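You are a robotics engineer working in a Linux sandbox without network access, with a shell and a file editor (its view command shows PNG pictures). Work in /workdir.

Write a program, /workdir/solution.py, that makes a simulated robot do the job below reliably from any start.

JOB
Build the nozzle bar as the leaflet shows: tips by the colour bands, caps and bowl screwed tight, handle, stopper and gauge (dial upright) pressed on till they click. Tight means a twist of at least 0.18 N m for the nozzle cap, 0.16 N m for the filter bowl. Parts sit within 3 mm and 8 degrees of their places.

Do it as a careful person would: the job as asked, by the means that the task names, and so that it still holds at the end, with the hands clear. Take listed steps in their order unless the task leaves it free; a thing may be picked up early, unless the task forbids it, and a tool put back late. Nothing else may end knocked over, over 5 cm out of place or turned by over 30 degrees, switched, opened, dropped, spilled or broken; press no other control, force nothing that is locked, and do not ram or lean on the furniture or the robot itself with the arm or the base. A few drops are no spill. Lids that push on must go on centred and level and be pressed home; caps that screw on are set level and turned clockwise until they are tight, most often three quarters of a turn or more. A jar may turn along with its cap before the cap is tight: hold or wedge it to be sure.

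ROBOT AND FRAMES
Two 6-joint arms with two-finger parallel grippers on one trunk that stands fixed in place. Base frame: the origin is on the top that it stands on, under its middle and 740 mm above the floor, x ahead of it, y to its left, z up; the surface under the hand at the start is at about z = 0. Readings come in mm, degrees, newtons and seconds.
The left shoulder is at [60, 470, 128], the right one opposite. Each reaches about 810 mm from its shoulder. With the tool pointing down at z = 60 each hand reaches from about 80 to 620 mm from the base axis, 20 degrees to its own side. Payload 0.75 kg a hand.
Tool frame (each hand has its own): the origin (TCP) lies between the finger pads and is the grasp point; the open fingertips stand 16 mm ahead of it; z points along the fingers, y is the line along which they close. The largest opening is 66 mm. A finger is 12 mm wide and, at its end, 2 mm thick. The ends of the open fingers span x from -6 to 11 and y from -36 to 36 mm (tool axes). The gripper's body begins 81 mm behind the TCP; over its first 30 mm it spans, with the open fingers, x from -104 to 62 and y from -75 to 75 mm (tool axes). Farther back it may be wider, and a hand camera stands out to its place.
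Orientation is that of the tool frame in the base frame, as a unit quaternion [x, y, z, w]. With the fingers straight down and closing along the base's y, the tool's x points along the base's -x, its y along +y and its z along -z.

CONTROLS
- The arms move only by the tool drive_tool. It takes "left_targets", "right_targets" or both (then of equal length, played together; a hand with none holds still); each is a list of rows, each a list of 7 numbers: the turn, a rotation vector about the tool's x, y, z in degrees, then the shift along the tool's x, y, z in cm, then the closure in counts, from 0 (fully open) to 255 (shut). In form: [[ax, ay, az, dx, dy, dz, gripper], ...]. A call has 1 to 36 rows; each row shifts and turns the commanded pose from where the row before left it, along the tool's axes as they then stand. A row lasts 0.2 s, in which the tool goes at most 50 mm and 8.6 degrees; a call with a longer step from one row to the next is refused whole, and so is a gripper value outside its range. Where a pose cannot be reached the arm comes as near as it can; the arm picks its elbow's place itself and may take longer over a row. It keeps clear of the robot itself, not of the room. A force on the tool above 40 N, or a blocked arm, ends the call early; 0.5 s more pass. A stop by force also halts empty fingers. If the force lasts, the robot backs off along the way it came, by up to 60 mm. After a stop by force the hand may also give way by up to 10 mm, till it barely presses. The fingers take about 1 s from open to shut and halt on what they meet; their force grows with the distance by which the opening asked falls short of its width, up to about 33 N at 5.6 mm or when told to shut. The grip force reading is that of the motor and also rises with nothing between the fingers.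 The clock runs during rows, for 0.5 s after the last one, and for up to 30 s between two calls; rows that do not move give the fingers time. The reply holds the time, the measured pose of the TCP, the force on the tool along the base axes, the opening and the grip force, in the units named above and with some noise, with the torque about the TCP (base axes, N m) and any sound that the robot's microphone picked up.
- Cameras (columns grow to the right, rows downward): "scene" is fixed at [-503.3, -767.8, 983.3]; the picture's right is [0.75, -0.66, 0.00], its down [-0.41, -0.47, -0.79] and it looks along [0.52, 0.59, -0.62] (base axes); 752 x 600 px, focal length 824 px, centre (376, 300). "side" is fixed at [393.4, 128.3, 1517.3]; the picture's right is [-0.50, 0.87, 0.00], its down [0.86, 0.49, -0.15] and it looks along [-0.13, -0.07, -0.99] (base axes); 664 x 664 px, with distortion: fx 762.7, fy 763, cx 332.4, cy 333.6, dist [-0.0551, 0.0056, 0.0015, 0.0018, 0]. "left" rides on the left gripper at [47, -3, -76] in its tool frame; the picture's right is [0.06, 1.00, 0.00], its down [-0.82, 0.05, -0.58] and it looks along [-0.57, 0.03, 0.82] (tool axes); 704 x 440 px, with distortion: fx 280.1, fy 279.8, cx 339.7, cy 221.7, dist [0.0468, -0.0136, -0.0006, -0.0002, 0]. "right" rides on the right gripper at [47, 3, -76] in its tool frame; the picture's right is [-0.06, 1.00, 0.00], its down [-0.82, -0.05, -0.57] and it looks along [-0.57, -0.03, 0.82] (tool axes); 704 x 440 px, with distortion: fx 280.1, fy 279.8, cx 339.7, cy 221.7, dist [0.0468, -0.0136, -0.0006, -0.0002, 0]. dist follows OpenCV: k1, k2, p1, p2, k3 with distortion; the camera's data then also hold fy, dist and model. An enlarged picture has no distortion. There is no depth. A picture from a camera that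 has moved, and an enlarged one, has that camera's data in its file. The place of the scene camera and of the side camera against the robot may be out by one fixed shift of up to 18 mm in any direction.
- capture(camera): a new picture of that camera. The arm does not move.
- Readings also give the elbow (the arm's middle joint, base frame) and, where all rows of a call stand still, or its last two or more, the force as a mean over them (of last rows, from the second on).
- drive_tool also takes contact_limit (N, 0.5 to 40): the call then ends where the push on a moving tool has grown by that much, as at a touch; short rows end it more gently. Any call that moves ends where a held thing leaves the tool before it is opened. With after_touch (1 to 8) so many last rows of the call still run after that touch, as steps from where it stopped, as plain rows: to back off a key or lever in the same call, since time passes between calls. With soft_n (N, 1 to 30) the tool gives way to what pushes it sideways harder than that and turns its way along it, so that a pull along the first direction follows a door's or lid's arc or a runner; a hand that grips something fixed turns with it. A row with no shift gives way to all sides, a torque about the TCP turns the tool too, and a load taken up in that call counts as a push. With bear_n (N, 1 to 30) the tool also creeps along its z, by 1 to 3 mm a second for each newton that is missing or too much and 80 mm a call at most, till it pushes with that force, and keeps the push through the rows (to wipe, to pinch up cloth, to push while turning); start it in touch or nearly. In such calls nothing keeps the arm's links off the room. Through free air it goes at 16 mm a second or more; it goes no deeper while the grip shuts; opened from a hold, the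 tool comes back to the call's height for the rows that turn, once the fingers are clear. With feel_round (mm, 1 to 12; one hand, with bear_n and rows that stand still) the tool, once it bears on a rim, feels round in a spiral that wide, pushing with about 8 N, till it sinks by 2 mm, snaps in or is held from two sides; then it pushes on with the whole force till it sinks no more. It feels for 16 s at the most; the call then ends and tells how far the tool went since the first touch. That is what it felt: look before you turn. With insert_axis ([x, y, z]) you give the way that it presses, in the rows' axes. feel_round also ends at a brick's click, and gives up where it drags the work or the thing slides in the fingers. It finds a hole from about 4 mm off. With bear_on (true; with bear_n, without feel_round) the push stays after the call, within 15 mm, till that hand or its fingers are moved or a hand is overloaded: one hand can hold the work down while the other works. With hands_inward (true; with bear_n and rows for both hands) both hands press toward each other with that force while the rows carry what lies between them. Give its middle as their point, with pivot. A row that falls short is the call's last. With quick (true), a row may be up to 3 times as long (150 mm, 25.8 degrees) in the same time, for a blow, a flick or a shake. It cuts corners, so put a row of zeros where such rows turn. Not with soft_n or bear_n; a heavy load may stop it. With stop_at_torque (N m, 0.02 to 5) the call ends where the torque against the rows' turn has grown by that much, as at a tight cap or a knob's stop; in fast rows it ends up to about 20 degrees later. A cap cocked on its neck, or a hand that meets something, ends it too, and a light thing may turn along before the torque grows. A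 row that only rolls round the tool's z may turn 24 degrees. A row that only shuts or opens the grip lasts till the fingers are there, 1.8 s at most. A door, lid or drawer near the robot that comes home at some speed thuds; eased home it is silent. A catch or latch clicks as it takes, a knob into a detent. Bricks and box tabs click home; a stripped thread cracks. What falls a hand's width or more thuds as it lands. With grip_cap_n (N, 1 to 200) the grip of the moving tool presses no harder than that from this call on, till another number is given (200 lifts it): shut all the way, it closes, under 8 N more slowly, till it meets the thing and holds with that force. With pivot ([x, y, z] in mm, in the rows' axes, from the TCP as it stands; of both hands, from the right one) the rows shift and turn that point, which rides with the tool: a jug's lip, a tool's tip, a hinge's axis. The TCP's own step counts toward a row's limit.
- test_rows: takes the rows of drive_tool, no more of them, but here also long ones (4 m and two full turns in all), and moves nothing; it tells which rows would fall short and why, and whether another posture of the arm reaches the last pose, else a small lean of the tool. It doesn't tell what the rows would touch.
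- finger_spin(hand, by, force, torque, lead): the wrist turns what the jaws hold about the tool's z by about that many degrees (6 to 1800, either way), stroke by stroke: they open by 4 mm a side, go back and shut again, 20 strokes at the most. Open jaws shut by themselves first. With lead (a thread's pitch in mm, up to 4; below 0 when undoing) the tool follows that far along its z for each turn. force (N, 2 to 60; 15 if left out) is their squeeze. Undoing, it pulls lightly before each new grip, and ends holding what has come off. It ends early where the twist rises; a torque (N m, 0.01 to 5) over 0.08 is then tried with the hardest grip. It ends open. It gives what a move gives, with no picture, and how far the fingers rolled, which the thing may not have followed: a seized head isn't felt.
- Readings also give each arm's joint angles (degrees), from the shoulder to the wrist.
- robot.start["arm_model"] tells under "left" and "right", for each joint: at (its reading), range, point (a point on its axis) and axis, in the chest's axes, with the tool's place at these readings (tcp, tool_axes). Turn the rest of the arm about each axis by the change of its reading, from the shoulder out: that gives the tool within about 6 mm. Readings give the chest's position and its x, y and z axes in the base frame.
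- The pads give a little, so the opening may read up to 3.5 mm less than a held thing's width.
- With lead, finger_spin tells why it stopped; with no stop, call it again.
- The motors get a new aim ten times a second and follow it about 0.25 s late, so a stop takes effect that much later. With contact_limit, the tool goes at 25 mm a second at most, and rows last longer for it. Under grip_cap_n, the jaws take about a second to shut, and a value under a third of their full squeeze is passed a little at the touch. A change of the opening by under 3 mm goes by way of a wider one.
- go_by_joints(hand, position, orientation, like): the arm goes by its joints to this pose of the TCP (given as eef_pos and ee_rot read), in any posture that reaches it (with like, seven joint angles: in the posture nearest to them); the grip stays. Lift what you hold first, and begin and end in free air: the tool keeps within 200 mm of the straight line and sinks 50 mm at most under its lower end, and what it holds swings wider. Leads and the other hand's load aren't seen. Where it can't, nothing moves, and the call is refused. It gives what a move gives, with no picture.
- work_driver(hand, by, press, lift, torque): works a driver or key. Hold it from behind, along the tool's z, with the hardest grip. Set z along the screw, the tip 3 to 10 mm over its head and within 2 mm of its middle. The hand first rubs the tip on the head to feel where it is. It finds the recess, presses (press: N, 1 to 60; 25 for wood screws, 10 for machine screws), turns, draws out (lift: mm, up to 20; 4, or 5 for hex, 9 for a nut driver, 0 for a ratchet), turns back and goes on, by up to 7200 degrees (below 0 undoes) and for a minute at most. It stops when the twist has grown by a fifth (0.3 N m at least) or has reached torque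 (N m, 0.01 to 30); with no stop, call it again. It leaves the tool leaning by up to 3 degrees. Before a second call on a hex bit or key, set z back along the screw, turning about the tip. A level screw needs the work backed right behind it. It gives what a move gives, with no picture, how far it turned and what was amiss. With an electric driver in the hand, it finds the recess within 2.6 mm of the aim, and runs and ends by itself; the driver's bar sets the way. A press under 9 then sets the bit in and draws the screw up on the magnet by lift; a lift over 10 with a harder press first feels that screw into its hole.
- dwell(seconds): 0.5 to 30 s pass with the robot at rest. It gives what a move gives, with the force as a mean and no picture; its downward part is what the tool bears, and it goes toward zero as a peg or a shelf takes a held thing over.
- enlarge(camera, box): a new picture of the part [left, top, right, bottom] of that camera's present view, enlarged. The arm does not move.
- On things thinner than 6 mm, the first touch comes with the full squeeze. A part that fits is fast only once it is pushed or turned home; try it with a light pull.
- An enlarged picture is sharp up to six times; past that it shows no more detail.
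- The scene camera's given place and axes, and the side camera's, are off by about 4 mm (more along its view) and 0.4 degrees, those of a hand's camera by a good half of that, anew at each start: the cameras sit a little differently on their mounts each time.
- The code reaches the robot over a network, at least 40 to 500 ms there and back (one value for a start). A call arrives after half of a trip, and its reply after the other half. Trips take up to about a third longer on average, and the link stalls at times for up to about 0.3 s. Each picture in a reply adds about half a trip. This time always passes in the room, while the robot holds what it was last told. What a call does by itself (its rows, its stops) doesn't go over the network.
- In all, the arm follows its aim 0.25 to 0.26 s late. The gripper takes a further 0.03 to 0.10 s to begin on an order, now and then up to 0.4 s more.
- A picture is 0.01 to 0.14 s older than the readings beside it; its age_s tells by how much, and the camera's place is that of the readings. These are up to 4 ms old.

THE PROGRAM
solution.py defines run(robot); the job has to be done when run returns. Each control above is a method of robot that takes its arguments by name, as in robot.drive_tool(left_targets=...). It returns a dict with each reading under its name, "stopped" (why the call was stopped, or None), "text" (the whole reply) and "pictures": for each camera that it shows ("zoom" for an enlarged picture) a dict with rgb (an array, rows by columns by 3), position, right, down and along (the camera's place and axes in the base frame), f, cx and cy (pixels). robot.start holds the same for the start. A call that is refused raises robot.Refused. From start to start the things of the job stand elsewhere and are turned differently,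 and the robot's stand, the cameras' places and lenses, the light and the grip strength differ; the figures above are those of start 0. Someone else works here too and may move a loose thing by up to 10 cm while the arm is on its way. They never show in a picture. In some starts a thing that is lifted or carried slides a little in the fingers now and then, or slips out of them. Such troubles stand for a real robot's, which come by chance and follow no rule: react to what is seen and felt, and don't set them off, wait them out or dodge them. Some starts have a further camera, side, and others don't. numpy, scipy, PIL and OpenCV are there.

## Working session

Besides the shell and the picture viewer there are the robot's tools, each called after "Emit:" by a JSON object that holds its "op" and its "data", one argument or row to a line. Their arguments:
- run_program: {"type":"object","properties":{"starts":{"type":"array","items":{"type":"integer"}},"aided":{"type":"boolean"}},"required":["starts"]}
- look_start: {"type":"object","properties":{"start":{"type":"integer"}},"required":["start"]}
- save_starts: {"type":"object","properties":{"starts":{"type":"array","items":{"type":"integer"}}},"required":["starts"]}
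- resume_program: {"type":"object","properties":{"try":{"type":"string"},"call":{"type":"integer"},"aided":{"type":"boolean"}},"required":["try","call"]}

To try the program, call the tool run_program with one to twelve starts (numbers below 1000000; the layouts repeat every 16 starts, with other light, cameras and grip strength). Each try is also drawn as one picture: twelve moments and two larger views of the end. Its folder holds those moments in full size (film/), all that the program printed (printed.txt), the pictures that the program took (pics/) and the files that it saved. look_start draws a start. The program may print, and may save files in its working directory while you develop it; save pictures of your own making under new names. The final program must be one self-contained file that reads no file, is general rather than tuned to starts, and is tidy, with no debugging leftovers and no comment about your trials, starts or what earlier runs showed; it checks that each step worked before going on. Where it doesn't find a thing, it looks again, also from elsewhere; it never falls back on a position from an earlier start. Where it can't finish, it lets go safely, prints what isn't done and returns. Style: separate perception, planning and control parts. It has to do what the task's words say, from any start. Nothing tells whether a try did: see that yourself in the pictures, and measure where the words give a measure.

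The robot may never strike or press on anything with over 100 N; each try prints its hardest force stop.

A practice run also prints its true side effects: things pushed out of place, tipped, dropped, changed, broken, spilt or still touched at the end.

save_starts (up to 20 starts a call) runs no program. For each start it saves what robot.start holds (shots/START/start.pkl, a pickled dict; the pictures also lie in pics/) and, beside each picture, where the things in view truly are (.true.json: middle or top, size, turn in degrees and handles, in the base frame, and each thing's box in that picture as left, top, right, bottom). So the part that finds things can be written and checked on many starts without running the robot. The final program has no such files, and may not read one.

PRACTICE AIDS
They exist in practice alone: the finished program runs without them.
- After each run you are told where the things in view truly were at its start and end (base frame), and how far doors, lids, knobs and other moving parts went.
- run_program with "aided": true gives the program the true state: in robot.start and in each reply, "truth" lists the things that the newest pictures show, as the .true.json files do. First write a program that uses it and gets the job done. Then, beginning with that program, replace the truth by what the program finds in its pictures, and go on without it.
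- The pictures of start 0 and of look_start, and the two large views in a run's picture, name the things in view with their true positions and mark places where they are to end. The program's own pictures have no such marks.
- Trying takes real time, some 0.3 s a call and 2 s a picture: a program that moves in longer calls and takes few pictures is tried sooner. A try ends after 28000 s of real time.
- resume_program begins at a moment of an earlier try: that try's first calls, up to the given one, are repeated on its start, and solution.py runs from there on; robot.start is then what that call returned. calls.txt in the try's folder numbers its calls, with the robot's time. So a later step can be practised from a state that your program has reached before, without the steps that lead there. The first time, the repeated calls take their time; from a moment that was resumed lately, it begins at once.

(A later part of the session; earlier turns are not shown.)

```bash
cd /workdir && cat src/55_parts* src/57_world*
```

```text
# ======================================================================================
# Perception: the loose parts
# ======================================================================================

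SPOTTED_PAINTS = sorted({kind.paint for kind in KINDS})


def blobs(view, known):
    """Patches of a part's paint and size that the known solids don't explain: kinds and pixel."""
    stride = 2 if view.size[0] > 500 else 1
    tones = tone(view.rgb[::stride, ::stride])
    maps = np.array([paint_map(tones, paint) for paint in (*SPOTTED_PAINTS, "table", "grey")])
    labels = np.where(maps.max(0) > 0.4, maps.argmax(0), -1)
    pixels = np.stack(np.meshgrid(*(np.arange(0, size, 2 * stride) for size in view.size)), -1)
    _, _, behind, which = (a.reshape(*pixels.shape[:2], -1)[..., 0]
                           for a in view.cast(known, view.rays(pixels).reshape(-1, 3)))
    on_rack = np.isin(which, [number for number, (solid, _) in enumerate(known) if solid in RACK])
    for number, paint in enumerate(SPOTTED_PAINTS):
        hidden = (cv2.dilate(np.uint8((which >= 0) & ~on_rack), np.ones((3, 3)))
                  | cv2.dilate(np.uint8(behind == PAINT[paint]), np.ones((5, 5))))
        hidden = cv2.resize(hidden, labels.shape[::-1], interpolation=cv2.INTER_NEAREST)
        mask = cv2.morphologyEx(np.uint8((labels == number) & (hidden == 0)), cv2.MORPH_CLOSE, np.ones((3, 3)))
        _, _, stats, middles = cv2.connectedComponentsWithStats(mask)
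        kinds = [kind for kind in KINDS if kind.paint == paint]
        for count, pixel in zip(stats[1:, cv2.CC_STAT_AREA], middles[1:] * stride):
            point = view.ground(pixel, 15)
            area = count * (stride / view.scale(point)) ** 2
            on_table = TABLE_XS[0] < point[0] < TABLE_XS[1] and TABLE_YS[0] < point[1] < TABLE_YS[1]
            if (on_table and view.scale(point) > 0.5 and count > 5
                    and 0.1 * kinds[0].width ** 2 < area < 7 * max(kind.reach for kind in kinds) ** 2):
                yield kinds, pixel


class Patch:
    """A square of a view about a point: for each paint, how much better than the known solids it
    explains each cell."""
    CELLS = 24

    def __init__(self, view, point, half, known):
        self.view, self.step = view, half / self.CELLS * view.scale(point)
        offsets = np.arange(-self.CELLS, self.CELLS + 1) * self.step
        pixels = view.pixels(point) + np.stack(np.meshgrid(offsets, offsets), -1)
        self.rays, self.shape = view.rays(pixels).reshape(-1, 3), pixels.shape[:2]
        depth, _, behind, _ = view.cast(known, self.rays)
        tones = tone(view.colours(pixels))
        like = np.array([paint_map(tones, paint) for paint in PAINTS], np.float32)
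        self.clear = view.holds(pixels) & (depth.reshape(self.shape) > np.linalg.norm(point - view.eye) - 8)
        self.gains = (like - np.take_along_axis(like, behind.reshape(1, *self.shape), 0)) * self.clear

    def paints(self, part):
        _, _, paint, which = cast(part.solids, self.view.eye, self.rays)
        return np.where(which >= 0, paint, -1).reshape(self.shape)

    def gain(self, part):
        """By how many cells a part explains the patch better, and that as a share of its own cells."""
        paints = self.paints(part)
        cells = paints >= 0
        gain = np.take_along_axis(self.gains, paints[None], 0)[0][cells].sum()
        return gain, gain / max((cells & self.clear).sum(), 0.6 * cells.sum(), 1)

    def spill(self, part):
        """The share of the cells round a part that show its paint too."""
        cells = np.uint8(self.paints(part) >= 0)
        width = 1 + 2 * int(np.ceil(2 / self.step))
        inner, outer = (cv2.dilate(cells, np.ones((size, size))) for size in (width, width + 4))
        ring = (outer > inner) & self.clear
        return (self.gains[PAINT[part.kind.paint]][ring] > 0.3).sum() / (ring.sum() + 1)

    def slide(self, part, reach):
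        """Slides a part along the table to where it explains the patch best; tells its gain there."""
        paints = self.paints(part)
        total = sum(cv2.filter2D(self.gains[paint], -1, np.float32(paints == paint), borderType=cv2.BORDER_CONSTANT)
                    for paint in np.unique(paints[paints >= 0])) + np.zeros(self.shape)
        offsets = np.stack(np.meshgrid(*[np.arange(-self.CELLS, self.CELLS + 1)] * 2), -1) * self.step
        total[np.linalg.norm(offsets, axis=2) > reach * self.view.scale(part.middle)] = -np.inf
        best = np.unravel_index(total.argmax(), self.shape)
        middle = self.view.ground(self.view.pixels(part.middle) + offsets[best], part.middle[2])
        part.pose = frame(middle - part.middle) @ part.pose
        return total[best]


def resting_poses(kind):
    for tilt_deg in kind.tilts:
        count = 1 if tilt_deg % 180 == 0 else 16
        turns = np.arange(12) * np.pi / 12 if kind is HANDLE and count == 1 else np.arange(count) * 2 * np.pi / count
        yield from (kind.resting(tilt_deg, turn) for turn in turns)


def stands(part):
    return tilt(part.pose) < 12 * DEG


def refit(view, part, others, shift=2.5):
    """Fits a resting part's edges; one that doesn't stand may lean on something."""
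    level = abs(part.pose[2, 2]) > np.cos(12 * DEG)
    covariance = (spread_at(part.pose, frame(part.middle), (shift, shift, 2), (0.8, 0.8, 3 * shift)) if level
                  else spread_at(part.pose, frame(part.middle), (shift, shift, 2.5), (5, 5, 3 * shift)))
    return fit(view, part.kind.solids, part.pose, covariance, others, slack=part.kind.slack)


def recognise(view, pixel, kinds, known, rack, closely=False):
    """The part, of one of these kinds and resting in any way, that a view shows near a pixel."""
    choices, apart = (9, 20 * DEG) if closely else (2, 40 * DEG)
    reach = max(kind.reach for kind in kinds)
    patch = Patch(view, view.ground(pixel, 15), 2 * reach + 8, known)

    def beside_rack(point):
        return RACK[0].distance(carry(inverse(rack), [(*point[:2], 5)]))[0]

    guesses = []
    for kind in kinds:
        for pose in resting_poses(kind):
            for floor in (0, kind.pocket if pose[2, 2] > 0.9 else RACK_TOP):
                height = carry(pose, kind.middle)[2] + floor
                point = view.ground(pixel, height)
                if floor == 0 or beside_rack(point) < reach:
                    part = Part(kind, frame((*point[:2], floor)) @ pose, np.linalg.norm(point - view.eye))
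                    gain = patch.slide(part, reach + 6)
                    if (beside_rack(part.middle) < -2) == (floor > 0):
                        guesses.append((gain * (1.1 if stands(part) else 1), part))
    guesses.sort(key=lambda guess: -guess[0])
    tried, matches = [], []
    for gain, part in guesses:
        alike = any(other.kind is part.kind and angle_between(other.pose[:3, 2], part.pose[:3, 2]) < apart
                    and (part.kind is not HANDLE or abs(other.pose[:3, 1] @ part.pose[:3, 1]) > np.cos(apart))
                    for other in tried)
        if alike or len(tried) == choices or gain <= max(0.6 * guesses[0][0], 0):
            continue
        tried.append(part)
        found = refit(view, part, known)
        if closely:
            middle = carry(found.pose, part.kind.middle)
            back = view.ground(view.pixels(middle), part.middle[2]) - middle
            found = refit(view, Part(part.kind, frame(back) @ found.pose), known)
        part = Part(part.kind, found.pose, part.seen_from)
        gain, share = patch.gain(part)
        least_score = 0.15 if closely and share > 0.45 else 0.27
        if share > 0.2 and found.score > least_score and found.count >= 20 and patch.spill(part) < 0.2:
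            matches.append((gain / guesses[0][0], (found.score - 0.25) * found.count + 12 * stands(part), found.count, part))
    count = np.mean([match[2] for match in matches]) if matches else 1
    return max(matches, key=lambda match: match[0] + match[1] / count, default=[None])[-1]


def pocket_is_filled(view, rack, known):
    """Whether the stopper, which is as white as the rack, covers its pocket; None if that isn't seen."""
    middle = rack @ frame((0, STOPPER_POCKET_Y, RACK_TOP))
    hole, rim = carry(middle, grid((-3, 0, 3), (-3, 0, 3), [0])), carry(middle, grid((-18, 18), (-15, 0, 15), [0]))
    pixels = view.pixels(hole)
    depths = view.cast(known, view.rays(pixels))[0] - np.linalg.norm(hole - view.eye, axis=1)
    if not view.holds(pixels, 15).all() or depths.min() < -3 or view.scale(hole[0]) < 0.75:
        return None
    inside, outside = (tone(view.colours(view.pixels(points)[None]))[0] for points in (hole, rim))
    if np.abs(inside[:, 1:]).max() > 0.2:
        return None
    return bool(np.quantile(inside[:, 0], 0.2) > np.quantile(outside[:, 0], 0.7) - 0.45)


def is_gone(view, part, known):
    """Whether a view shows just the table and the known solids about where a part should be."""
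    if not view.holds(view.pixels(part.middle), 20) or view.scale(part.middle) < 0.6:
        return False
    doubt = 0.03 * np.linalg.norm(part.middle - view.eye)
    patch = Patch(view, part.middle, part.kind.reach + doubt + 4, known)
    cells = patch.paints(part) >= 0
    return bool((patch.clear & cells).sum() > 0.8 * cells.sum()
                and patch.slide(Part(part.kind, part.pose), doubt) < -0.35 * cells.sum())


def dial_turn(view, pose):
    """How far about the gauge's axis the top of the dial's print lies from the pose's x, if it is legible."""
    angles = np.arange(360) * DEG
    if angle_between(pose[:3, 2], view.eye - carry(pose, GAUGE.height * EZ)) > 70 * DEG:
        return None

    def ring(radii):
        points = np.stack([np.outer(radii, np.cos(angles)), np.outer(radii, np.sin(angles)),
                           np.full((len(radii), 360), GAUGE.height)], -1)
        return tone(view.colours(view.pixels(carry(pose, points)))).mean(0)

    def smooth(values, width):
        return cv2.GaussianBlur(np.tile(values, 3)[None], (0, 0), width)[0, 360:720]

    redness = smooth(ring(np.linspace(4, 8.5, 8))[:, 1], 4)
    if redness.max() - np.median(redness) < 0.08:
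        return None
    turn = angles[redness.argmax()] - 135 * DEG
    light = ring(np.linspace(16.3, 18.2, 4))[:, 0]
    ticks = ((smooth(light, 6) - light) * np.exp(16j * angles)).sum()
    return turn + np.clip(wrap(np.angle(ticks) / 16 - turn, 22.5 * DEG), -6 * DEG, 6 * DEG)


def read_dial(view, part):
    """Turns a gauge's pose about its axis so that its x points to the top of the dial's print."""
    turn = dial_turn(view, part.pose) if part.kind is GAUGE else None
    if turn is not None:
        part.pose, part.dial_read = part.pose @ frame(R=rot(EZ * turn)), True


def is_turned_right(part, bar):
    """Whether a gauge's print is upright from the bar's front, or a handle's wings lie along the bar."""
    turn, turns = heading((inverse(bar) @ part.pose)[:3, 0]), part.kind.turns
    return not turns or part.turn_known and abs(wrap(turn, 2 * np.pi / turns)) < 4 * DEG


class World:
    """What is known of the table: the fixed things, the parts in the bar and the loose parts."""

    def __init__(self, bar, bands):
        self.bar = bar
        self.set_bands(bands)
        self.base, self.rack, self.leaflet = np.eye(4), None, None
        self.fitted, self.loose, self.mirages = [], [], []

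    def set_bands(self, bands):
        self.bands, self.bar_model = bands, bar_solids(bands)

    @property
    def furniture(self):
        scene = placed(ROBOT, self.base) + placed(BRACKETS, self.bar)
        return scene + [entry for solids, pose in ((RACK, self.rack), (LEAFLET, self.leaflet)) if pose is not None
                        for entry in placed(solids, pose)]

    def solids(self, without=None, loose=True):
        parts = self.fitted + (self.loose if loose else [])
        return (self.furniture + placed(self.bar_model, self.bar)
                + [entry for part in parts if part is not without for entry in part.solids])

    def fit_bar(self, view, covariance, others=()):
        parts = [entry for part in self.fitted + self.loose for entry in part.solids]
        return fit(view, self.bar_model, self.bar, covariance, self.furniture + parts + list(others))

    def forget(self, part):
        self.loose = [other for other in self.loose if other is not part]
        self.fitted = [other for other in self.fitted if other is not part]

    def is_plausible(self, part):
        """Whether a loose part can be where it seems: within reach, not inside a fixed thing, and
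        not where a close look has twice shown none."""
        fixed = [entry for entry in self.solids(loose=False) if entry[0] not in RACK]
        points = np.vstack([carry(part.pose, part.kind.corners), part.middle])
        return (min(np.linalg.norm(part.middle - carry(self.base, foot)) for foot in ARM_FEET) < 760
                and distance_to(fixed, points).min() > -7
                and sum(other.kind is part.kind and np.linalg.norm(other.middle - part.middle) < 40
                        for other in self.mirages) < 2)

    def note(self, part):
        """Adds a loose part, unless a nearer camera has seen one in that place."""
        rivals = [other for other in self.loose
                  if np.linalg.norm(other.middle - part.middle) < 0.5 * (other.kind.width + part.kind.width)]
        if all(other.seen_from > part.seen_from for other in rivals):
            self.loose = [other for other in self.loose if other not in rivals] + [part]

    def in_pocket(self, part):
        return part.kind is STOPPER and np.linalg.norm(change(self.rack @ STOPPER_POCKET, part.pose)[:3]) < 8

    def take_stock(self, view):
        """Brings the list of loose parts up to date with a view."""
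        fixed = self.solids(loose=False)
        self.loose = [part for part in self.loose if not is_gone(view, part, fixed)]
        filled = pocket_is_filled(view, self.rack, fixed)
        if filled is not None:
            self.loose = [part for part in self.loose if not self.in_pocket(part)]
            self.loose += [Part(STOPPER, self.rack @ STOPPER_POCKET, 0)] if filled else []
        for kinds, pixel in blobs(view, fixed):
            if not any(part.kind in kinds and part.seen_from < np.linalg.norm(part.middle - view.eye) + 20
                       and np.linalg.norm(view.ground(pixel, part.middle[2]) - part.middle)
                       < part.kind.reach + 0.025 * np.linalg.norm(part.middle - view.eye)
                       for part in self.loose):
                others = [entry for part in self.loose if part.kind not in kinds for entry in part.solids]
                part = recognise(view, pixel, kinds, fixed + others, self.rack)
                if part and self.is_plausible(part):
                    self.note(part)
```

```bash
cd /workdir && cat src/60_linkage* src/65_planner*
```

```text
# ======================================================================================
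# Planning: an arm's kinematics
# ======================================================================================

JOINT_RANGE = np.array([(-170, 170), (-100, 66), (21, 172), (-170, 170), (12, 122), (-170, 170)]) * DEG
UPPER_ARM, FOREARM, HAND, ELBOW_BEND = 305.85, 300.0, 199.75, 11.227 * DEG


class Linkage:
    """Six joints: waist, shoulder, elbow, forearm roll, wrist and tool roll."""

    def __init__(self, shoulder, mirrored):
        self.shoulder = np.array(shoulder, float)
        self.signs = np.array([-1, 1, 1, -1, 1, -1]) if mirrored else np.ones(6)

    def frames(self, angles):
        """A point on each joint's axis, that axis, and the tool's pose."""
        waist, shoulder, elbow, twist, wrist, roll = angles * self.signs
        plane = rot(EZ * waist)
        bend = self.shoulder + plane @ rot(EY * (shoulder + ELBOW_BEND))[:, 2] * UPPER_ARM
        fore = plane @ rot(EY * (shoulder + elbow)) @ rot(EZ * twist)
        centre = bend + fore[:, 2] * FOREARM
        R = fore @ rot(EY * wrist) @ rot(EZ * roll)
        points = np.array([self.shoulder, self.shoulder, bend, centre, centre, centre])
        axes = np.array([EZ, plane[:, 1], plane[:, 1], fore[:, 2], fore[:, 1], R[:, 2]])
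        return points, axes * self.signs[:, None], frame(centre + R[:, 2] * HAND, R)

    def pose(self, angles):
        return self.frames(angles)[2]

    def jacobian(self, angles):
        """The small change of the tool's pose, in its own axes, for each joint."""
        points, axes, T = self.frames(angles)
        return np.c_[np.cross(axes, T[:3, 3] - points) @ T[:3, :3], axes @ T[:3, :3]].T

    def friction(self, angles):
        """How far each joint trails its command; the shoulder does so the more, the farther it reaches."""
        lever = np.linalg.norm((self.frames(angles)[0][2:4].mean(0) - self.shoulder)[:2])
        return np.array([0.24, 0.13 + lever / 660, 0.4, 0.15, 0.09, 0.12]) * DEG

    def meets_itself(self, angles):
        """Whether the gripper's body comes too near the shoulder."""
        body = carry(self.pose(angles), [(0, y, -97) for y in (-30, 0, 30)])
        return np.linalg.norm(body - self.shoulder + 14 * EZ, axis=1).min() < 143

    def angles(self, T):
        """The angles for a pose of the tool, elbow up; out of reach, those of the stretched arm."""
        way = T[:3, 3] - T[:3, 2] * HAND - self.shoulder
        out, span = np.hypot(*way[:2]), np.linalg.norm(way)
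        cosine = (UPPER_ARM ** 2 + span ** 2 - FOREARM ** 2) / (2 * UPPER_ARM * span)
        upper = np.arctan2(out, way[2]) - np.arccos(np.clip(cosine, -1, 1))
        fore = np.arctan2(out - UPPER_ARM * np.sin(upper), way[2] - UPPER_ARM * np.cos(upper))
        M = (rot(EZ * heading(way)) @ rot(EY * fore)).T @ T[:3, :3]
        return self.signs * [heading(way), upper - ELBOW_BEND, fore - upper + ELBOW_BEND, heading(M[:, 2]),
                             np.arccos(np.clip(M[2, 2], -1, 1)), np.arctan2(M[2, 1], -M[2, 0])]


def within_range(angles, spare=0):
    return bool(((angles >= JOINT_RANGE[:, 0] + spare) & (angles <= JOINT_RANGE[:, 1] - spare)).all())


# ======================================================================================
# Planning: grasps, places and routes
# ======================================================================================

PITCHES = np.array([0, 2, 4, 6, 9, 13, 18, 24, 31, 38, 45, 52]) * DEG
TURNS = np.arange(24) * 15 * DEG
DETOUR_COST = 7.0
CARRY_HEIGHTS = (75, 105, 135, 180, 240)

# Balls (x, y, z, radius) that cover the gripper's body, its camera and the wrist.
BODY_BALLS = np.array([*[(x, y, -97, 19) for x in (-18, 18) for y in (-60, -30, 0, 30, 60)],
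                       *[(x, y, -98, 19) for x in (-88, -62, -40, 46) for y in (-14, 14)],
                       (55, 0, -92, 24), (-78, 0, -118, 28), (48, 0, -120, 26),
                       (0, 0, -135, 44), (0, 0, -170, 42), (0, 0, -200, 44)], float)


@functools.lru_cache(maxsize=64)
def empty_hand(opening):
    """Balls in the tool's axes that cover the hand."""
    sections = np.array([(z, *xs, *ys) for z, xs, ys in FINGER_BULK])[::-1]
    levels = [[np.interp(z, sections[:, 0], column) for column in sections.T] for z in np.linspace(8, -64, 8)]
    points = [(x, side * (opening / 2 + y), z) for z, x0, x1, *ys in [(PAD_END, *PAD_XS, 0, 2), *levels]
              for x in np.linspace(x0, x1, 4) for y in ys for side in (-1, 1)]
    return np.vstack([np.c_[points, np.zeros(len(points))], BODY_BALLS])


class Obstacles:
    def __init__(self, scene):
        self.solids, self.scene = scene, [(solid, inverse(T)) for solid, T in scene]
        self.middles = np.array([carry(T, solid.middle) for solid, T in scene])
        self.reaches = np.array([solid.reach for solid, _ in scene])

    def gap(self, points, radii, enough=30.0):
        """The least gap between balls and these solids or the table."""
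        least = min(enough, (points[:, 2] - radii).min())
        near = cdist(self.middles, points) - self.reaches[:, None] - radii < least
        for number in np.flatnonzero(near.any(1)):
            solid, T = self.scene[number]
            least = min(least, (solid.distance(carry(T, points[near[number]])) - radii[near[number]]).min())
        return least

    def hand_gap(self, tool, balls, enough=30.0):
        return self.gap(carry(tool, balls[:, :3]), balls[:, 3], enough)

    def arm_gap(self, arm, angles, balls):
        joints, _, tool = arm.linkage.frames(angles + arm.offsets)
        forearm = carry(arm.base, np.linspace(joints[2], joints[3], 7)[:-1])
        return min(self.hand_gap(arm.base @ tool, balls), self.gap(forearm, np.full(6, 40.0)))


def outward(arm, point):
    return unit((point - carry(arm.base, arm.linkage.shoulder)) * (1, 1, 0))


def within_reach(arm, tool):
    """The pose, leaned about its origin as little as brings it within the arm's reach; or None."""
    hinge = np.cross(outward(arm, tool[:3, 3]), EZ)
    for lean in sorted(np.arange(-40, 41, 2) * DEG, key=abs):
        leaned = frame(tool[:3, 3], rot(hinge * lean) @ tool[:3, :3])
        if within_range(arm.angles_for(leaned), np.array([0, 0, 3, 0, 0, 0]) * DEG):
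            return leaned
    return None


def joint_cost(arm, tool):
    """How awkward a pose is for an arm's joints; infinite if they can't take it with room to spare."""
    angles = arm.angles_for(tool)
    if not within_range(angles, np.array([5, 3, 0, 15, 4, 10]) * DEG) or arm.linkage.meets_itself(angles):
        return np.inf
    stretch = max(0, 53 * DEG - angles[2]) / (17 * DEG)
    return stretch ** 2 + 0.5 * abs(angles[3]) + 0.25 * abs(angles[5] - arm.angles[5])


def crowding(obstacles, tool, balls, ways_out):
    """How cramped a hand is at a pose and on its ways out; infinite if it doesn't fit."""
    if obstacles.hand_gap(tool, balls, 0) < -0.5:
        return np.inf
    gap = min(obstacles.hand_gap(pose, balls, 10) for pose in (lifted(tool, 8), *ways_out))
    return (10 - gap) ** 2 / 14 if gap > 0 else np.inf


def lean(hold):
    """The angle between the fingers and the way in which the held part goes on."""
    return angle_between(hold[:3, 2], -EZ)


def between_fingers(hold, kind):
    """A part's pose in the tool's axes once the fingers have centred and squared it."""
    axis = hold[:3, 2]
    by_ends = abs(axis[1]) > 0.7
    pinch = kind.middle if by_ends else kind.pinch * EZ
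    R = swing(axis, axis * ((0, 1, 0) if by_ends else (1, 0, 1))) @ hold[:3, :3]
    return frame(carry(hold, pinch) * (1, 0, 1) - R @ pinch, R)


def pinching(part, pinch, R, width, deeper):
    """The tool's pose, turned as R, with a point of a part between the pads. It is drawn back as far
    as the part's flange and the table ask; also tells how deep the point then lies in the pads."""
    tool = frame(pinch - R @ part.kind.pad + deeper * R[:, 2], R)
    ends, axis = grid(PAD_XS, (-width / 2 - 4, width / 2 + 4), [PAD_END]), part.pose[:3, 2]
    tool[:3, 3] += axis * max(part.kind.deepest - ((carry(tool, ends) - part.pose[:3, 3]) @ axis).min(), 0)
    tool[2, 3] -= min(carry(tool, ends)[:, 2].min(), 0)
    return tool, PAD_END - (pinch - tool[:3, 3]) @ R[:, 2]


def way_cost(arms, start, end):
    """A rough cost of taking a part from one point to another: high if no one arm reaches both."""
    spans = [[np.linalg.norm((point - arm.linkage.shoulder)[:2]) for point in (start, end)] for arm in arms]
    return min(DETOUR_COST, *(max(first - 550, 0) / 25 + max(last - 550, 0) / 20 for first, last in spans)
               ) + np.linalg.norm(end - start) / 500


@dataclass
class Grasp:
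    """A way to grip a part: its pose in the tool's axes, its width, and the opening to come with."""
    arm: "Arm"
    hold: np.ndarray
    width: float
    opening: float
    cost: float
    score: float = 0.0  # the best with which the held part's outline has been matched

    def tool(self, pose):
        return pose @ inverse(self.hold)


@dataclass
class Placing:
    """A pose to bring a held part to: in its socket, or else on the table."""
    pose: np.ndarray
    in_socket: bool
    cost: float


def closing_lines(arm, part):
    """The directions along which the fingers can close on a part, with its width, a cost, and the
    point between the fingers."""
    kind, R = part.kind, part.pose[:3, :3]
    if kind is HANDLE:
        lines = [(R @ rot(EZ * turn * DEG) @ (way * EX), kind.width, abs(turn) / 15)
                 for turn in (0, -12, 12) for way in (-1, 1)] + [(way * R[:, 1], HANDLE_SPAN, 2) for way in (-1, 1)]
    else:
        level = abs(R[2, 2]) > np.cos(12 * DEG)
        first = unit(np.cross(R[:, 2], outward(arm, part.middle) if level else EZ))
        lines = [(rot(R[:, 2] * turn) @ first, kind.width, 0) for turn in TURNS]
    lines = [(*line, carry(part.pose, kind.pinch * EZ)) for line in lines]
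    lines += [(way * R[:, 2], kind.height, 3, part.middle) for way in (-1, 1)]
    return [(line, width, cost + 4 * abs(line[2]), pinch) for line, width, cost, pinch in lines if abs(line[2]) < 0.55]


class Planner:
    def __init__(self, world, arms):
        self.world, self.arms = world, arms
        self.failures = []  # arms and poses of the tool at which a grip went wrong

    def obstacles(self, without=None):
        return Obstacles(self.world.solids(without))

    # ----- gripping

    def mistrust(self, arm, tool):
        return sum(6 for other, failed in self.failures if other is arm
                   and np.linalg.norm(change(failed, tool) * (1, 1, 1, 50, 50, 50)) < 30)

    def grasps(self, part, obstacles, pitches=PITCHES, deeper=0):
        """For each arm and each lean of the fingers, the best ways to grip a part; cheapest first."""
        kind, found = part.kind, {}
        for arm in self.arms:
            for (closing, width, cost, pinch), pitch in itertools.product(closing_lines(arm, part),
                                                                          np.unique(np.r_[-pitches, pitches])):
                along = rot(closing * pitch) @ unit(closing * closing[2] - EZ)
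                tool, bite = pinching(part, pinch, np.c_[np.cross(closing, along), closing, along], width, deeper)
                hold = inverse(tool) @ part.pose
                if bite < 0.8 or kind in TIPS.values() and lean(hold) > 100 * DEG:
                    continue
                key = (arm.hand, width, round(np.arctan2(hold[0, 2], -hold[2, 2]) / DEG),
                       round(heading(hold[1, :3]) / DEG) if kind.turns else 0)
                cost += lean(hold) / (12 * DEG) + abs(pitch) / (30 * DEG) + max(3 - bite, 0)
                cost += joint_cost(arm, tool) + self.mistrust(arm, tool)
                for spare, extra in ((15, 0), (8, 1.5)):
                    if cost + extra < (found[key].cost if key in found else np.inf):
                        opening = min(width + spare, FULL_OPENING)
                        total = cost + extra + crowding(obstacles, tool, empty_hand(opening),
                                                        (backed(tool, 22), backed(tool, 50)))
                        if total < (found[key].cost if key in found else np.inf):
                            found[key] = Grasp(arm, hold, width, opening, total)
        return sorted(found.values(), key=lambda grasp: grasp.cost)

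    # ----- placing

    def best_turn(self, grasp, kind, pose, turns, rise, obstacles):
        """Of these turns about a part's axis, given with a cost, the best one to bring it to a pose."""
        balls, best = empty_hand(min(grasp.width + 8, FULL_OPENING)), (np.inf, None)
        for turn, extra in turns:
            turned = pose @ frame(R=rot(EZ * turn))
            tool = grasp.tool(turned)
            cost = extra + (np.pi - tilt(tool)) / (30 * DEG)
            if cost < best[0]:
                cost += max(joint_cost(grasp.arm, tool), joint_cost(grasp.arm, lifted(tool, rise)))
            if cost < best[0]:
                cost += crowding(obstacles, lifted(tool, 2), balls, (lifted(tool, rise + 15), backed(tool, 35)))
            if cost < best[0]:
                best = (cost, turned)
        return best

    def free_turns(self, grasp, pose):
        """All turns about a part's axis, counted from one at which the fingers close level and across the arm."""
        across = np.cross(pose[:3, 2], outward(grasp.arm, pose[:3, 3]) if abs(pose[2, 2]) > 0.9 else EZ)
        return heading(across @ pose[:3, :3]) - heading(grasp.hold[1, :3]) + TURNS

    def seating(self, grasp, step, obstacles, turn_known=True):
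        """The best way to bring a held part to its socket; a wrong way round costs another grip."""
        kind = step.kind
        pose = self.world.bar @ frame((0, step.y, step.rest))
        if lean(grasp.hold) > 75 * DEG:
            return None
        keyed = kind.turns and turn_known
        turns = [(2 * np.pi * k / kind.turns, 0) for k in range(kind.turns if keyed else 0)]
        turns += [(turn, 5 if keyed else 0.7 * abs(np.sin(turn + heading(grasp.hold[1, :3]) - np.pi / 2)))
                  for turn in self.free_turns(grasp, pose)]
        cost, pose = self.best_turn(grasp, kind, pose, turns, step.entry + 4 - step.rest, obstacles)
        cost += max(lean(grasp.hold) / (10 * DEG) - 2, 0) ** 2
        return Placing(pose, True, cost) if cost < np.inf else None

    def direct(self, part, step, obstacles, seatings, pitches=PITCHES):
        """The cheapest grasp that takes a part straight to its socket, and the cost in all."""
        best = (np.inf, None)
        for grasp in self.grasps(part, obstacles, pitches):
            if grasp.cost < best[0]:
                key = (grasp.arm.hand, grasp.width, *np.round(grasp.hold[:3, 2 - 2 * bool(part.kind.turns):3], 2).ravel())
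                if key not in seatings:
                    seatings[key] = self.seating(grasp, step, obstacles, part.turn_known)
                if seatings[key] and grasp.cost + seatings[key].cost < best[0]:
                    best = (grasp.cost + seatings[key].cost, grasp)
        return best

    def roomy_spots(self, kind, obstacles):
        """Free spots on the table: some that both arms reach, and one that is handy for each."""
        points = grid(np.arange(110, 470, 20), np.arange(-300, 301, 20), [0])
        room = distance_to(obstacles.solids, points + 10 * EZ) - kind.reach
        spans = np.array([np.linalg.norm((points - carry(arm.base, arm.linkage.shoulder))[:, :2], axis=1)
                          for arm in self.arms])
        cramped = np.where(room > 14, np.maximum(60 - room, 0) / 12, np.inf)
        cramped += np.maximum(170 - np.linalg.norm(points, axis=1), 0) / 20
        spots = []
        for span, count in ((spans.max(0), 4), *((span, 1) for span in spans)):
            cost = cramped + ((span - 380) / 110) ** 2
            for _ in range(count):
                spots.append(points[cost.argmin()])
                cost[np.linalg.norm(points - spots[-1], axis=1) < 45] = np.inf
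        return spots

    def has_room(self, grasp, kind, pose):
        """Whether a held part and the opened hand keep clear of all else at a pose on the table."""
        obstacles = self.obstacles()
        return (distance_to(obstacles.solids, carry(pose, kind.corners)).min() > 5
                and obstacles.hand_gap(lifted(grasp.tool(pose), 5), empty_hand(min(grasp.width + 8, FULL_OPENING))) > 0)

    def stopovers(self, step, obstacles):
        """Poses on the table from which a part can go to its socket, with what that costs: first
        standing ones, then lying ones."""
        kind, seatings = step.kind, {}
        spots = self.roomy_spots(kind, obstacles)
        for tilt_deg, turns, pitches in ((0, TURNS[:12:3] if kind is HANDLE else [0], PITCHES[[0, 2, 4, 6]]),
                                         (kind.tilts[1], TURNS[::2], PITCHES[6:])):
            poses = [frame(spot) @ kind.resting(tilt_deg, turn) for spot in spots for turn in turns]
            costs = [self.direct(Part(kind, pose), step, obstacles, seatings, pitches)[0] for pose in poses]
            yield sorted(((cost, pose) for cost, pose in zip(costs, poses) if cost < np.inf), key=lambda s: s[0])

    def setting_down(self, grasp, kind, stopovers, obstacles):
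        """The best of these stopovers to bring a held part to."""
        best = None
        for onward, pose in stopovers:
            if best and onward + DETOUR_COST >= best.cost:
                break
            turns = (0, np.pi) if kind is HANDLE else self.free_turns(grasp, pose)
            cost, pose = self.best_turn(grasp, kind, pose, [(turn, 0) for turn in turns], 15, obstacles)
            if cost + onward + DETOUR_COST < (best.cost if best else np.inf):
                best = Placing(pose, False, cost + onward + DETOUR_COST)
        return best

    def choose_grasp(self, part, step):
        """The grasp with which a part's way to its socket begins, or None."""
        obstacles = self.obstacles(part)
        cost, best = self.direct(part, step, obstacles, {})
        if cost > DETOUR_COST + 3:
            grasps = self.grasps(part, obstacles)
            for stopovers in self.stopovers(step, obstacles) if grasps else ():
                for grasp in grasps:
                    if stopovers and grasp.cost + DETOUR_COST + stopovers[0][0] < cost:
                        placing = self.setting_down(grasp, part.kind, stopovers, obstacles)
                        if placing and grasp.cost + placing.cost < cost:
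                            cost, best = grasp.cost + placing.cost, grasp
                if best:
                    break
        return best

    def choose_placing(self, grasp, step, turn_known, socket=True):
        """Where to take a part that is in the hand, or None."""
        obstacles = self.obstacles()
        best = self.seating(grasp, step, obstacles, turn_known) if socket else None
        if not best or best.cost > DETOUR_COST + 3:
            for stopovers in self.stopovers(step, obstacles):
                options = [best, self.setting_down(grasp, step.kind, stopovers, obstacles)]
                best = min(filter(None, options), key=lambda placing: placing.cost, default=None)
                if best:
                    break
        return best

    def stroke(self, arm, part, opening):
        """The least and the most roll of the longest stroke with which a hand can turn a part."""
        obstacles, balls, ends = self.obstacles(part), empty_hand(opening), []
        for way in (-1, 1):
            turn = 0
            while (abs(arm.roll + turn + way * 10 * DEG) < 160 * DEG
                   and obstacles.hand_gap(arm.tool @ frame(R=rot(EZ * (turn + way * 10 * DEG))), balls) > 3):
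                turn += way * 10 * DEG
            ends.append(arm.roll + turn)
        length = min(ends[1] - ends[0], 150 * DEG)
        least = np.clip(arm.roll - length / 2, ends[0], ends[1] - length)
        return least, least + length

    # ----- looking and travelling

    def vantage(self, point, distance, arms=None, away_from=None):
        """An arm and a pose from which its camera sees a point, by choice from another side."""
        obstacles, balls, best = self.obstacles(), empty_hand(FULL_OPENING), (np.inf, None, None)
        scene = self.world.solids(loose=False)
        for arm, turn, slant in itertools.product(arms or self.arms, TURNS[::2], (0, 15, 30, 45)):
            hinge = np.cross(outward(arm, point), EZ)
            R = rot(hinge * slant * DEG) @ rot(EZ * turn) @ np.diag([-1, 1, -1])
            tool = frame(point - R @ (20 - 0.25 * distance, 0, distance), R)
            sight = point - carry(tool, arm.mount[:3, 3])
            cost = slant / 15 + joint_cost(arm, tool) + (0 if away_from is None else 6 * unit(sight) @ away_from)
            if cost < best[0] and obstacles.hand_gap(tool, balls) > 24:
                cost += 3 * (cast(scene, point - sight, unit(sight)[None])[0][0] < np.linalg.norm(sight) - 30)
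                best = min(best, (cost, arm, tool), key=lambda option: option[0])
        return best[1:]

    def route(self, arm, goal, load=None):
        """A path to a pose: up, over and down, no higher than it needs to be; or None."""
        obstacles, balls = self.obstacles(), empty_hand(round(arm.opening))
        if load:
            balls = np.vstack([balls, np.c_[carry(load.pose, load.kind.corners), 0 * load.kind.corners[:, 0]]])
        ends = (arm.tool, goal)
        bottoms = [(carry(T, balls[:, :3])[:, 2] - balls[:, 3]).min() for T in ends]
        wanted = min(obstacles.hand_gap(T, balls, 14) for T in ends) - 3
        best = (-np.inf, None)
        for height, tucked in itertools.product(CARRY_HEIGHTS, (False, True)):
            up, over = (within_reach(arm, lifted(T, max(height - bottom, 0))) for T, bottom in zip(ends, bottoms))
            if up is None or over is None:
                continue
            corners = [arm.angles_for(up), arm.angles_for(over)]
            if tucked:
                middle = arm.pose((corners[0] + corners[1]) / 2)
                span = np.linalg.norm((middle[:3, 3] - carry(arm.base, arm.linkage.shoulder))[:2])
                middle = within_reach(arm, frame(outward(arm, middle[:3, 3]) * (330 - span)) @ middle)
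                if middle is None:
                    continue
                corners.insert(1, arm.angles_for(middle))
            sweep = [angles for a, b in zip(corners, corners[1:])
                     for angles in np.linspace(a, b, int(np.abs(b - a).max() / (3 * DEG)) + 2)[1:]]
            climb, descent = arm.line(up), arm.line(goal, over)
            lowest = min((carry(arm.pose(angles), balls[:, :3])[:, 2] - balls[:, 3]).min() for angles in sweep)
            short = np.linalg.norm(change(up, over) * (1, 1, 1, 60, 60, 60)) < 30
            spare = min(min(obstacles.arm_gap(arm, angles, balls) for angles in sweep) - (wanted if short else 16),
                        min(obstacles.arm_gap(arm, angles, balls) for angles in (climb + descent)[::2]) - wanted,
                        lowest - 65)
            if spare > best[0]:
                best = (spare, climb + sweep + descent)
            if spare >= 0:
                break
        return best[1] if best[0] > -10 else None
```

```bash
cd /workdir && cat src/70_arm* src/75_crew*
```

```text
# ======================================================================================
# Control: one arm and its camera
# ======================================================================================

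class Setback(Exception):
    """Something didn't go as planned; the step is begun again from what is seen then."""


# How far each joint may hang in its gears.
GEAR_PLAY = np.array([0.3, 0.2, 0.2, 0.3, 0.3, 0.4]) * DEG
FULL_GRIP = 200


def closure_for(opening):
    return int(round(255 * (1 - np.clip(opening / FULL_OPENING, 0, 1))))


class Arm:
    """An arm with what is known of its true place: the base's pose in the world, an offset for each
    joint's reading, and the camera's mount. Its paths are lists of joint readings."""

    def __init__(self, robot, hand):
        self.robot, self.hand = robot, hand
        start = robot.start
        shoulder = np.add(start["chest position"], start["arm_model"][hand]["point"][1])
        self.linkage = Linkage(shoulder.round(), hand == "left")
        self.base, self.offsets = np.eye(4), np.zeros(6)
        self.doubt = np.diag(np.r_[np.diag(spread((15, 15, 2), (0.1, 0.1, 1))),
                                   (np.array([1.5, 1.5, 1.5, 3, 3, 3]) * DEG) ** 2])
        self.trail, self.closure, self.latched = np.zeros(6), 0, False
        self.note(start)
        self.lens = View(start["pictures"][hand])
        self.mount = inverse(self.linkage.pose(self.angles)) @ self.lens.camera

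    def note(self, reply):
        """Takes in a reply's readings; the tool's pose sharpens those of the joints."""
        self.reply = reply
        angles = np.delete(self.read("joint angles"), 2) * DEG
        told = frame(self.read("eef_pos"), Rotation.from_quat(self.read("ee_rot")).as_matrix())
        slopes, weights = self.linkage.jacobian(angles), np.linalg.inv(spread(0.1, 0.04))
        self.angles = angles + np.linalg.solve(slopes.T @ weights @ slopes + np.eye(6) / (0.03 * DEG) ** 2,
                                               slopes.T @ weights @ change(self.linkage.pose(angles), told))
        self.opening = float(self.read("opening"))
        return self.listen(reply)

    def listen(self, reply):
        """Notes a catch that snaps in or pops out again."""
        for sound in re.findall("snap|pop", " ".join(re.findall("heard.*", reply.get("text", "")))):
            self.latched = sound == "snap"
        return reply

    def read(self, name):
        return np.array(self.reply[f"{self.hand}_{name}"], float)

    @property
    def push(self):
        """The force with which the tool bears down on something."""
        return self.read("contact_force")[2]

    # ----- where it is

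    def pose(self, angles):
        return self.base @ self.linkage.pose(angles + self.offsets)

    def angles_for(self, tool):
        return self.linkage.angles(inverse(self.base) @ tool) - self.offsets

    @property
    def tool(self):
        return self.pose(self.angles)

    @property
    def camera(self):
        return self.tool @ self.mount

    def slopes(self, thing):
        """How a thing's pose, as the camera sees it, changes with the base's pose and the offsets."""
        joints = adjoint(inverse(thing) @ self.tool) @ self.linkage.jacobian(self.angles + self.offsets)
        return -np.c_[adjoint(inverse(thing) @ self.base), joints]

    def looseness(self, thing):
        """The covariance of a thing's pose in the camera's axes that no calibration removes."""
        joints = self.slopes(thing)[:, 6:] * GEAR_PLAY
        lever = adjoint(inverse(thing) @ self.camera)
        return joints @ joints.T + lever @ spread(0.5, 0.25) @ lever.T

    def uncertainty(self, thing):
        slopes = self.slopes(thing)
        return slopes @ self.doubt @ slopes.T + self.looseness(thing)

    def calibrate(self, thing, found):
        """Learns from a fit of a thing whose pose in the world is known."""
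        slopes = self.slopes(thing)
        noise = self.looseness(thing) + found.covariance
        gain = self.doubt @ slopes.T @ np.linalg.inv(slopes @ self.doubt @ slopes.T + noise)
        step = gain @ change(thing, found.pose)
        self.base, self.offsets = self.base @ nudge(step[:6]), self.offsets + step[6:]
        self.doubt = self.doubt - gain @ slopes @ self.doubt

    # ----- looking

    def view(self, picture):
        view = View(picture, self.lens.table)
        view.camera, view.riders = self.camera, placed(finger_solids(self.opening, *FINGER_BULK), inverse(self.mount))
        return view

    def picture(self):
        self.lens = self.view(self.listen(self.robot.capture(camera=self.hand))["pictures"][self.hand])
        return self.lens

    def close_up(self, points, zoom=2.0):
        """An enlarged picture about the middle of some points in the world."""
        self.lens.camera = self.camera
        pixels = self.lens.pixels(points)
        half = self.lens.size / zoom / 2
        middle = np.clip((pixels.min(0) + pixels.max(0)) / 2, half, self.lens.size - half)
        reply = self.robot.enlarge(camera=self.hand, box=[int(v) for v in (*middle - half, *middle + half)])
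        return self.view(self.listen(reply)["pictures"]["zoom"])

    def find_mount(self):
        """Measures where the camera sits on the hand, from a picture of the fingers."""
        self.open_to(30)
        view = self.close_up([carry(self.tool, (4, 0, 8))], 3)
        view.riders = []
        found = fit(view, finger_solids(self.opening, *FINGER_OUTLINE), self.tool, spread(2.5, 0.2))
        if found.score > 0.1:
            self.mount[:3, 3] = carry(inverse(found.pose), view.eye)
        self.open_to(FULL_OPENING)

    # ----- moving

    def call(self, control, **arguments):
        try:
            return self.note(control(**arguments))
        except self.robot.Refused as refusal:
            raise Setback(str(refusal)) from refusal

    def drive(self, rows, **options):
        return self.call(self.robot.drive_tool, **{f"{self.hand}_targets": rows}, **options)

    def rest(self, count):
        return [[0, 0, 0, 0, 0, 0, self.closure]] * count

    def rows(self, path, stride):
        """Rows along a path that lead each joint by its friction, and the lead they end with."""
        corners = np.array([self.angles, *path])
        lengths = [max(np.linalg.norm(step[:3]) / stride, np.linalg.norm(step[3:]) / (stride * 0.17 * DEG), 1e-6)
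                   for step in (change(self.linkage.pose(a), self.linkage.pose(b)) for a, b in zip(corners, path))]
        marks = np.r_[0, np.cumsum(lengths)]
        count = max(int(np.ceil(marks[-1])), 1) + (2 if marks[-1] > 2 else 0)
        pace = np.cumsum(np.minimum(np.minimum(np.arange(1, count + 1), np.arange(count, 0, -1)), 3))
        way = np.array([np.interp(pace / pace[-1] * marks[-1], marks, joint) for joint in corners.T]).T
        rows, trail, last, friction = [], self.trail, self.angles, self.linkage.friction(path[-1])
        command = self.linkage.pose(last + trail)
        for angles in way:
            moving = np.abs(angles - last) > 0.15 * friction
            trail, last = np.where(moving, np.sign(angles - last) * friction, trail), np.where(moving, angles, last)
            step = change(command, self.linkage.pose(last + trail))
            command = command @ nudge(step)
            rows.append([*map(float, step[3:] / DEG), *map(float, step[:3] / 10), self.closure])
        return rows, trail

    def follow(self, path, stride=35.0, **options):
        """Goes along a path, at most a stride in a row; tells why it was stopped, if it was."""
        rows, trail = self.rows(path, stride)
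        short = np.abs(path[-1] - self.angles).max() < 2 * DEG
        rows += self.rest(1)
        for first in range(0, len(rows), 36):
            stopped = self.drive(rows[first:first + 36], **options)["stopped"]
            if stopped:
                self.trail = np.zeros(6)
                return stopped
        friction = self.linkage.friction(self.angles)
        self.trail = np.clip(trail + path[-1] - self.angles, -friction, friction) if short else trail
        return None

    def line(self, goal, start=None):
        """The straight path to a pose."""
        start = self.tool if start is None else start
        step = change(start, goal)
        count = int(np.linalg.norm(step[:3]) / 8 + np.linalg.norm(step[3:]) / (3 * DEG)) + 1
        return [self.angles_for(blend(start, goal, (k + 1) / count)) for k in range(count)]

    def glide(self, goal, stride):
        """Goes straight to a pose, leaning the tool if it is out of reach otherwise."""
        goal = within_reach(self, goal)
        if goal is None:
            raise Setback("a pose is out of reach")
        return self.follow(self.line(goal), stride)

    def swing_to(self, goal):
        """Goes to a pose by the joints, high over the table."""
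        self.follow(np.linspace(self.angles, self.angles_for(goal), 8)[1:])

    def miss(self, goal, point):
        return carry(goal, point) - carry(self.tool, point)

    def trim(self, goal, point, upward):
        """Moves a point of the tool to its goal by few joints: sideways by the wrist, upward by the shoulder."""
        tool, joints = self.tool, [1, 3, 4, 5] if upward else [3, 4, 5]
        slopes = adjoint(frame(R=tool[:3, :3]) @ frame(-np.asarray(point))) @ self.linkage.jacobian(
            self.angles + self.offsets)[:, joints]
        wanted = np.r_[self.miss(goal, point), rotvec(goal[:3, :3] @ tool[:3, :3].T)]
        weights, angles = np.array([1, 1, upward, 5, 5, 5]), self.angles.copy()
        angles[joints] += np.linalg.lstsq(slopes * weights[:, None], wanted * weights, rcond=None)[0]
        return self.follow([angles], 10.0)

    def settle(self, goal, point=(0, 0, 0), sideways=0.7, upward=1.5, most_push=None):
        """Brings a point of the tool to where it lies at the goal, against the joints' friction,
        unless the tool comes to bear on something."""
        most_push = self.push + 9 if most_push is None else most_push
        for _ in range(6):
            miss = self.miss(goal, point)
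            askew = np.linalg.norm(change(self.tool, goal)[3:])
            if self.push > most_push and miss[2] < 0:
                return
            if np.hypot(*miss[:2]) > 3.5 or abs(miss[2]) > 6 or askew > 2 * DEG:
                stopped = self.follow(self.line(goal), 12.0)
            elif np.hypot(*miss[:2]) > sideways or abs(miss[2]) > upward:
                stopped = self.trim(goal, point, abs(miss[2]) > upward)
            else:
                return
            if stopped:
                raise Setback(stopped)

    def shift(self, way, count, **options):
        """Shifts the command by a vector of the world, whether or not the tool can follow."""
        step = way @ self.tool[:3, :3] / count / 10
        return self.drive([[0, 0, 0, *map(float, step), self.closure]] * count + self.rest(2), **options)["stopped"]

    def feel_in(self, way):
        """Presses a held part on its socket's rim and feels round for the hole."""
        self.drive(self.rest(3), bear_n=4, feel_round=4, insert_axis=[float(v) for v in way @ self.tool[:3, :3]])
        self.trail = np.zeros(6)

    @property
    def roll(self):
        """The last joint's angle, counted about the tool's z."""
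        return self.angles[5] * self.linkage.signs[5]

    @property
    def twist(self):
        """The torque with which the hand turns about the tool's z."""
        return -self.read("wrist_torque") @ self.tool[:3, 2]

    def roll_by(self, angle, opening, pitch=0.0, **options):
        """Sets the fingers, then rolls the tool along a thread of this pitch; tells how far it went."""
        count, before = int(abs(angle) / (22 * DEG)) + 1, self.roll
        first, self.closure = closure_for(opening) != self.closure, closure_for(opening)
        row = [0, 0, float(angle / count / DEG), 0, 0, float(pitch * angle / count / (20 * np.pi)), self.closure]
        if self.drive(self.rest(first) + [row] * count + self.rest(1), **options)["stopped"]:
            self.trail = np.zeros(6)
        return self.roll - before

    def open_to(self, width):
        if closure_for(width) != self.closure:
            self.closure = closure_for(width)
            self.drive(self.rest(1), grip_cap_n=FULL_GRIP)

    def grip(self):
        self.closure = 255
        self.drive(self.rest(2), grip_cap_n=FULL_GRIP)


# ======================================================================================
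# Control: getting about and looking about
# ======================================================================================

def side_of(arm):
    return 1 if arm.hand == "left" else -1


def own_side(arm, x, y, z, turn_deg=0):
    """A pose with the fingers straight down, given for the left arm and mirrored for the right."""
    return frame((x, y * side_of(arm), z), rot(EZ * turn_deg * DEG * side_of(arm)) @ np.diag([-1, 1, -1]))


def parking(arm):
    return own_side(arm, 290, 440, 260)


class Crew:
    """Both arms with what they know of the table: they get about and look about, one at a time."""

    def __init__(self, robot):
        self.robot = robot
        self.arms = [Arm(robot, hand) for hand in ("left", "right")]
        self.cameras = [name for name in ("scene", "side") if name in robot.start["pictures"]]
        self.world = self.planner = None

    # ----- getting about

    def travel(self, arm, goal, load=None):
        for other in self.arms:
            if other is not arm:
                self.park(other)
        self.move(arm, goal, load)

    def park(self, arm):
        if np.linalg.norm(arm.miss(parking(arm), (0, 0, 0))) > 60:
            self.move(arm, parking(arm))

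    def move(self, arm, goal, load=None):
        goal = within_reach(arm, goal)
        path = None if goal is None else self.planner.route(arm, goal, load)
        if path is None:
            raise Setback("no clear way for the arm")
        stopped = arm.follow(path)
        if stopped:
            raise Setback(stopped)

    # ----- the survey

    def fixed_views(self):
        return [View(self.robot.capture(camera=name)["pictures"][name]) for name in self.cameras]

    def survey(self):
        """Finds the bar, the rack and the leaflet, and calibrates both arms on the bar."""
        for arm in self.arms:
            arm.swing_to(parking(arm))
            arm.find_mount()
        views = self.fixed_views()
        guess = spot_bar(views)
        views += [self.first_sight(arm, guess) for arm in self.arms]
        world = self.world
        world.rack, world.leaflet = self.along_bar(spot_rack(views)), spot_leaflet(views)
        views = []
        for arm in self.arms:
            for y, z, turn in ((110, 170, -60), (200, 160, 90)):
                self.travel(arm, world.bar @ own_side(arm, -20, y, z, turn))
                views.append(self.calibrated_picture(arm))
        world.set_bands(band_colours(views, world.bar))
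        bar = placed(world.bar_model, world.bar)
        world.base = blend(*(arm.base for arm in self.arms), 0.5)
        world.rack = fit_level(views, RACK, self.along_bar(spot_rack(views)), 5, 1, bar)
        world.leaflet = fit_level(views, LEAFLET, world.leaflet, 15, 4, bar)
        for view in views:
            world.take_stock(view)

    def along_bar(self, pose):
        """The pose, turned so that its y points the same way as the bar's."""
        return pose @ frame(R=rot(EZ * np.pi * (pose[:3, 1] @ self.world.bar[:3, 1] < 0)))

    def first_sight(self, arm, guess):
        """Looks for the bar from high up, near a guess and anywhere else, and calibrates on it."""
        for x, y, turn in ((220, 200, -10), (160, 300, -35), (300, 330, -60)):
            arm.swing_to(own_side(arm, x, y, 250, turn))
            view = arm.picture()
            fits = []
            for pose in [self.world.bar] if self.world else (guess, spot_bar([view])):
                bands = self.world.bands if self.world else band_colours([view], pose)
                fits.append(fit(view, bar_solids(bands), pose, arm.uncertainty(pose), passes=4))
            found = max(fits, key=lambda option: option.score * min(option.count, 300))
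            if found.score > 0.25:
                if not self.world:
                    if np.linalg.norm(found.pose[:3, 3] - guess[:3, 3]) > 70:
                        guess = frame((*found.pose[:2, 3], 0), rot(EZ * heading(found.pose[:3, 0])))
                    self.world = World(guess, band_colours([view], found.pose))
                    self.planner = Planner(self.world, self.arms)
                arm.calibrate(self.world.bar, found)
                view.camera = arm.camera
                arm.swing_to(parking(arm))
                return view
        raise Setback("the bar can't be found")

    def calibrated_picture(self, arm):
        """A wide picture; if it shows enough of the bar, the arm is calibrated on it."""
        view = arm.picture()
        found = self.world.fit_bar(view, arm.uncertainty(self.world.bar))
        if found.score > 0.3 and found.count > 150:
            arm.calibrate(self.world.bar, found)
            view.camera = arm.camera
        return view

    # ----- finding parts

    def look_at(self, point, distance, away_from=None):
        """Takes stock about a point, if an arm can look there."""
        arm, tool = self.planner.vantage(np.asarray(point, float), distance, away_from=away_from)
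        if arm:
            self.travel(arm, tool)
            arm.open_to(FULL_OPENING)
            self.world.take_stock(self.calibrated_picture(arm))

    def search(self, enough, near=None, thorough=False):
        """Looks over the table until enough is found; a thorough search looks closer, from two sides."""
        xs, ys = (60, 200, 340, 480, 620), np.arange(540, -541, -180)
        if not thorough:
            xs, ys = (130, 330, 530), (470, 200, -200, -470)
        points = [np.array([x, y, 0.0]) for number, y in enumerate(ys) for x in xs[::1 if number % 2 else -1]]
        if near is not None:
            points.sort(key=lambda point: np.linalg.norm(point - near))
        obstacles = Obstacles(self.world.furniture)
        for away_from in (EX, -EX) if thorough else (None,):
            for point in points:
                if enough():
                    return
                if obstacles.gap(np.array([point + 20 * EZ]), np.zeros(1)) > -15:
                    with contextlib.suppress(Setback):
                        self.look_at(point, 150 if thorough else 200, away_from)

    def examine(self, arm, part):
        """Looks closely at a part that is expected under the hand; what is found takes its place."""
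        world = self.world
        view = arm.close_up([part.middle])
        if world.in_pocket(part) and pocket_is_filled(view, world.rack, world.solids(part)) is not False:
            return part
        world.forget(part)
        kinds = [kind for kind in KINDS if kind.paint == part.kind.paint]
        found = recognise(view, view.pixels(part.middle), kinds, world.solids(), world.rack, closely=True)
        if found:
            read_dial(view, found)
            world.loose.append(found)
        else:
            world.mirages.append(part)
        return found

    def pinpoint(self, arm, part):
        """The pose of a part just under the fingers, as this arm sees it."""
        world = self.world
        view = arm.close_up([part.middle])
        if world.in_pocket(part):
            return fit(view, RACK, world.rack, arm.uncertainty(world.rack), part.solids).pose @ STOPPER_POCKET
        doubt = 4 if part in world.fitted else 2.7
        found = refit(view, part, world.solids(part), doubt)
        if found.score < 0.15 or np.linalg.norm(carry(found.pose, part.kind.middle) - part.middle) > 3 * doubt:
            raise Setback(f"the {part.kind.name} has moved")
        return found.pose
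```

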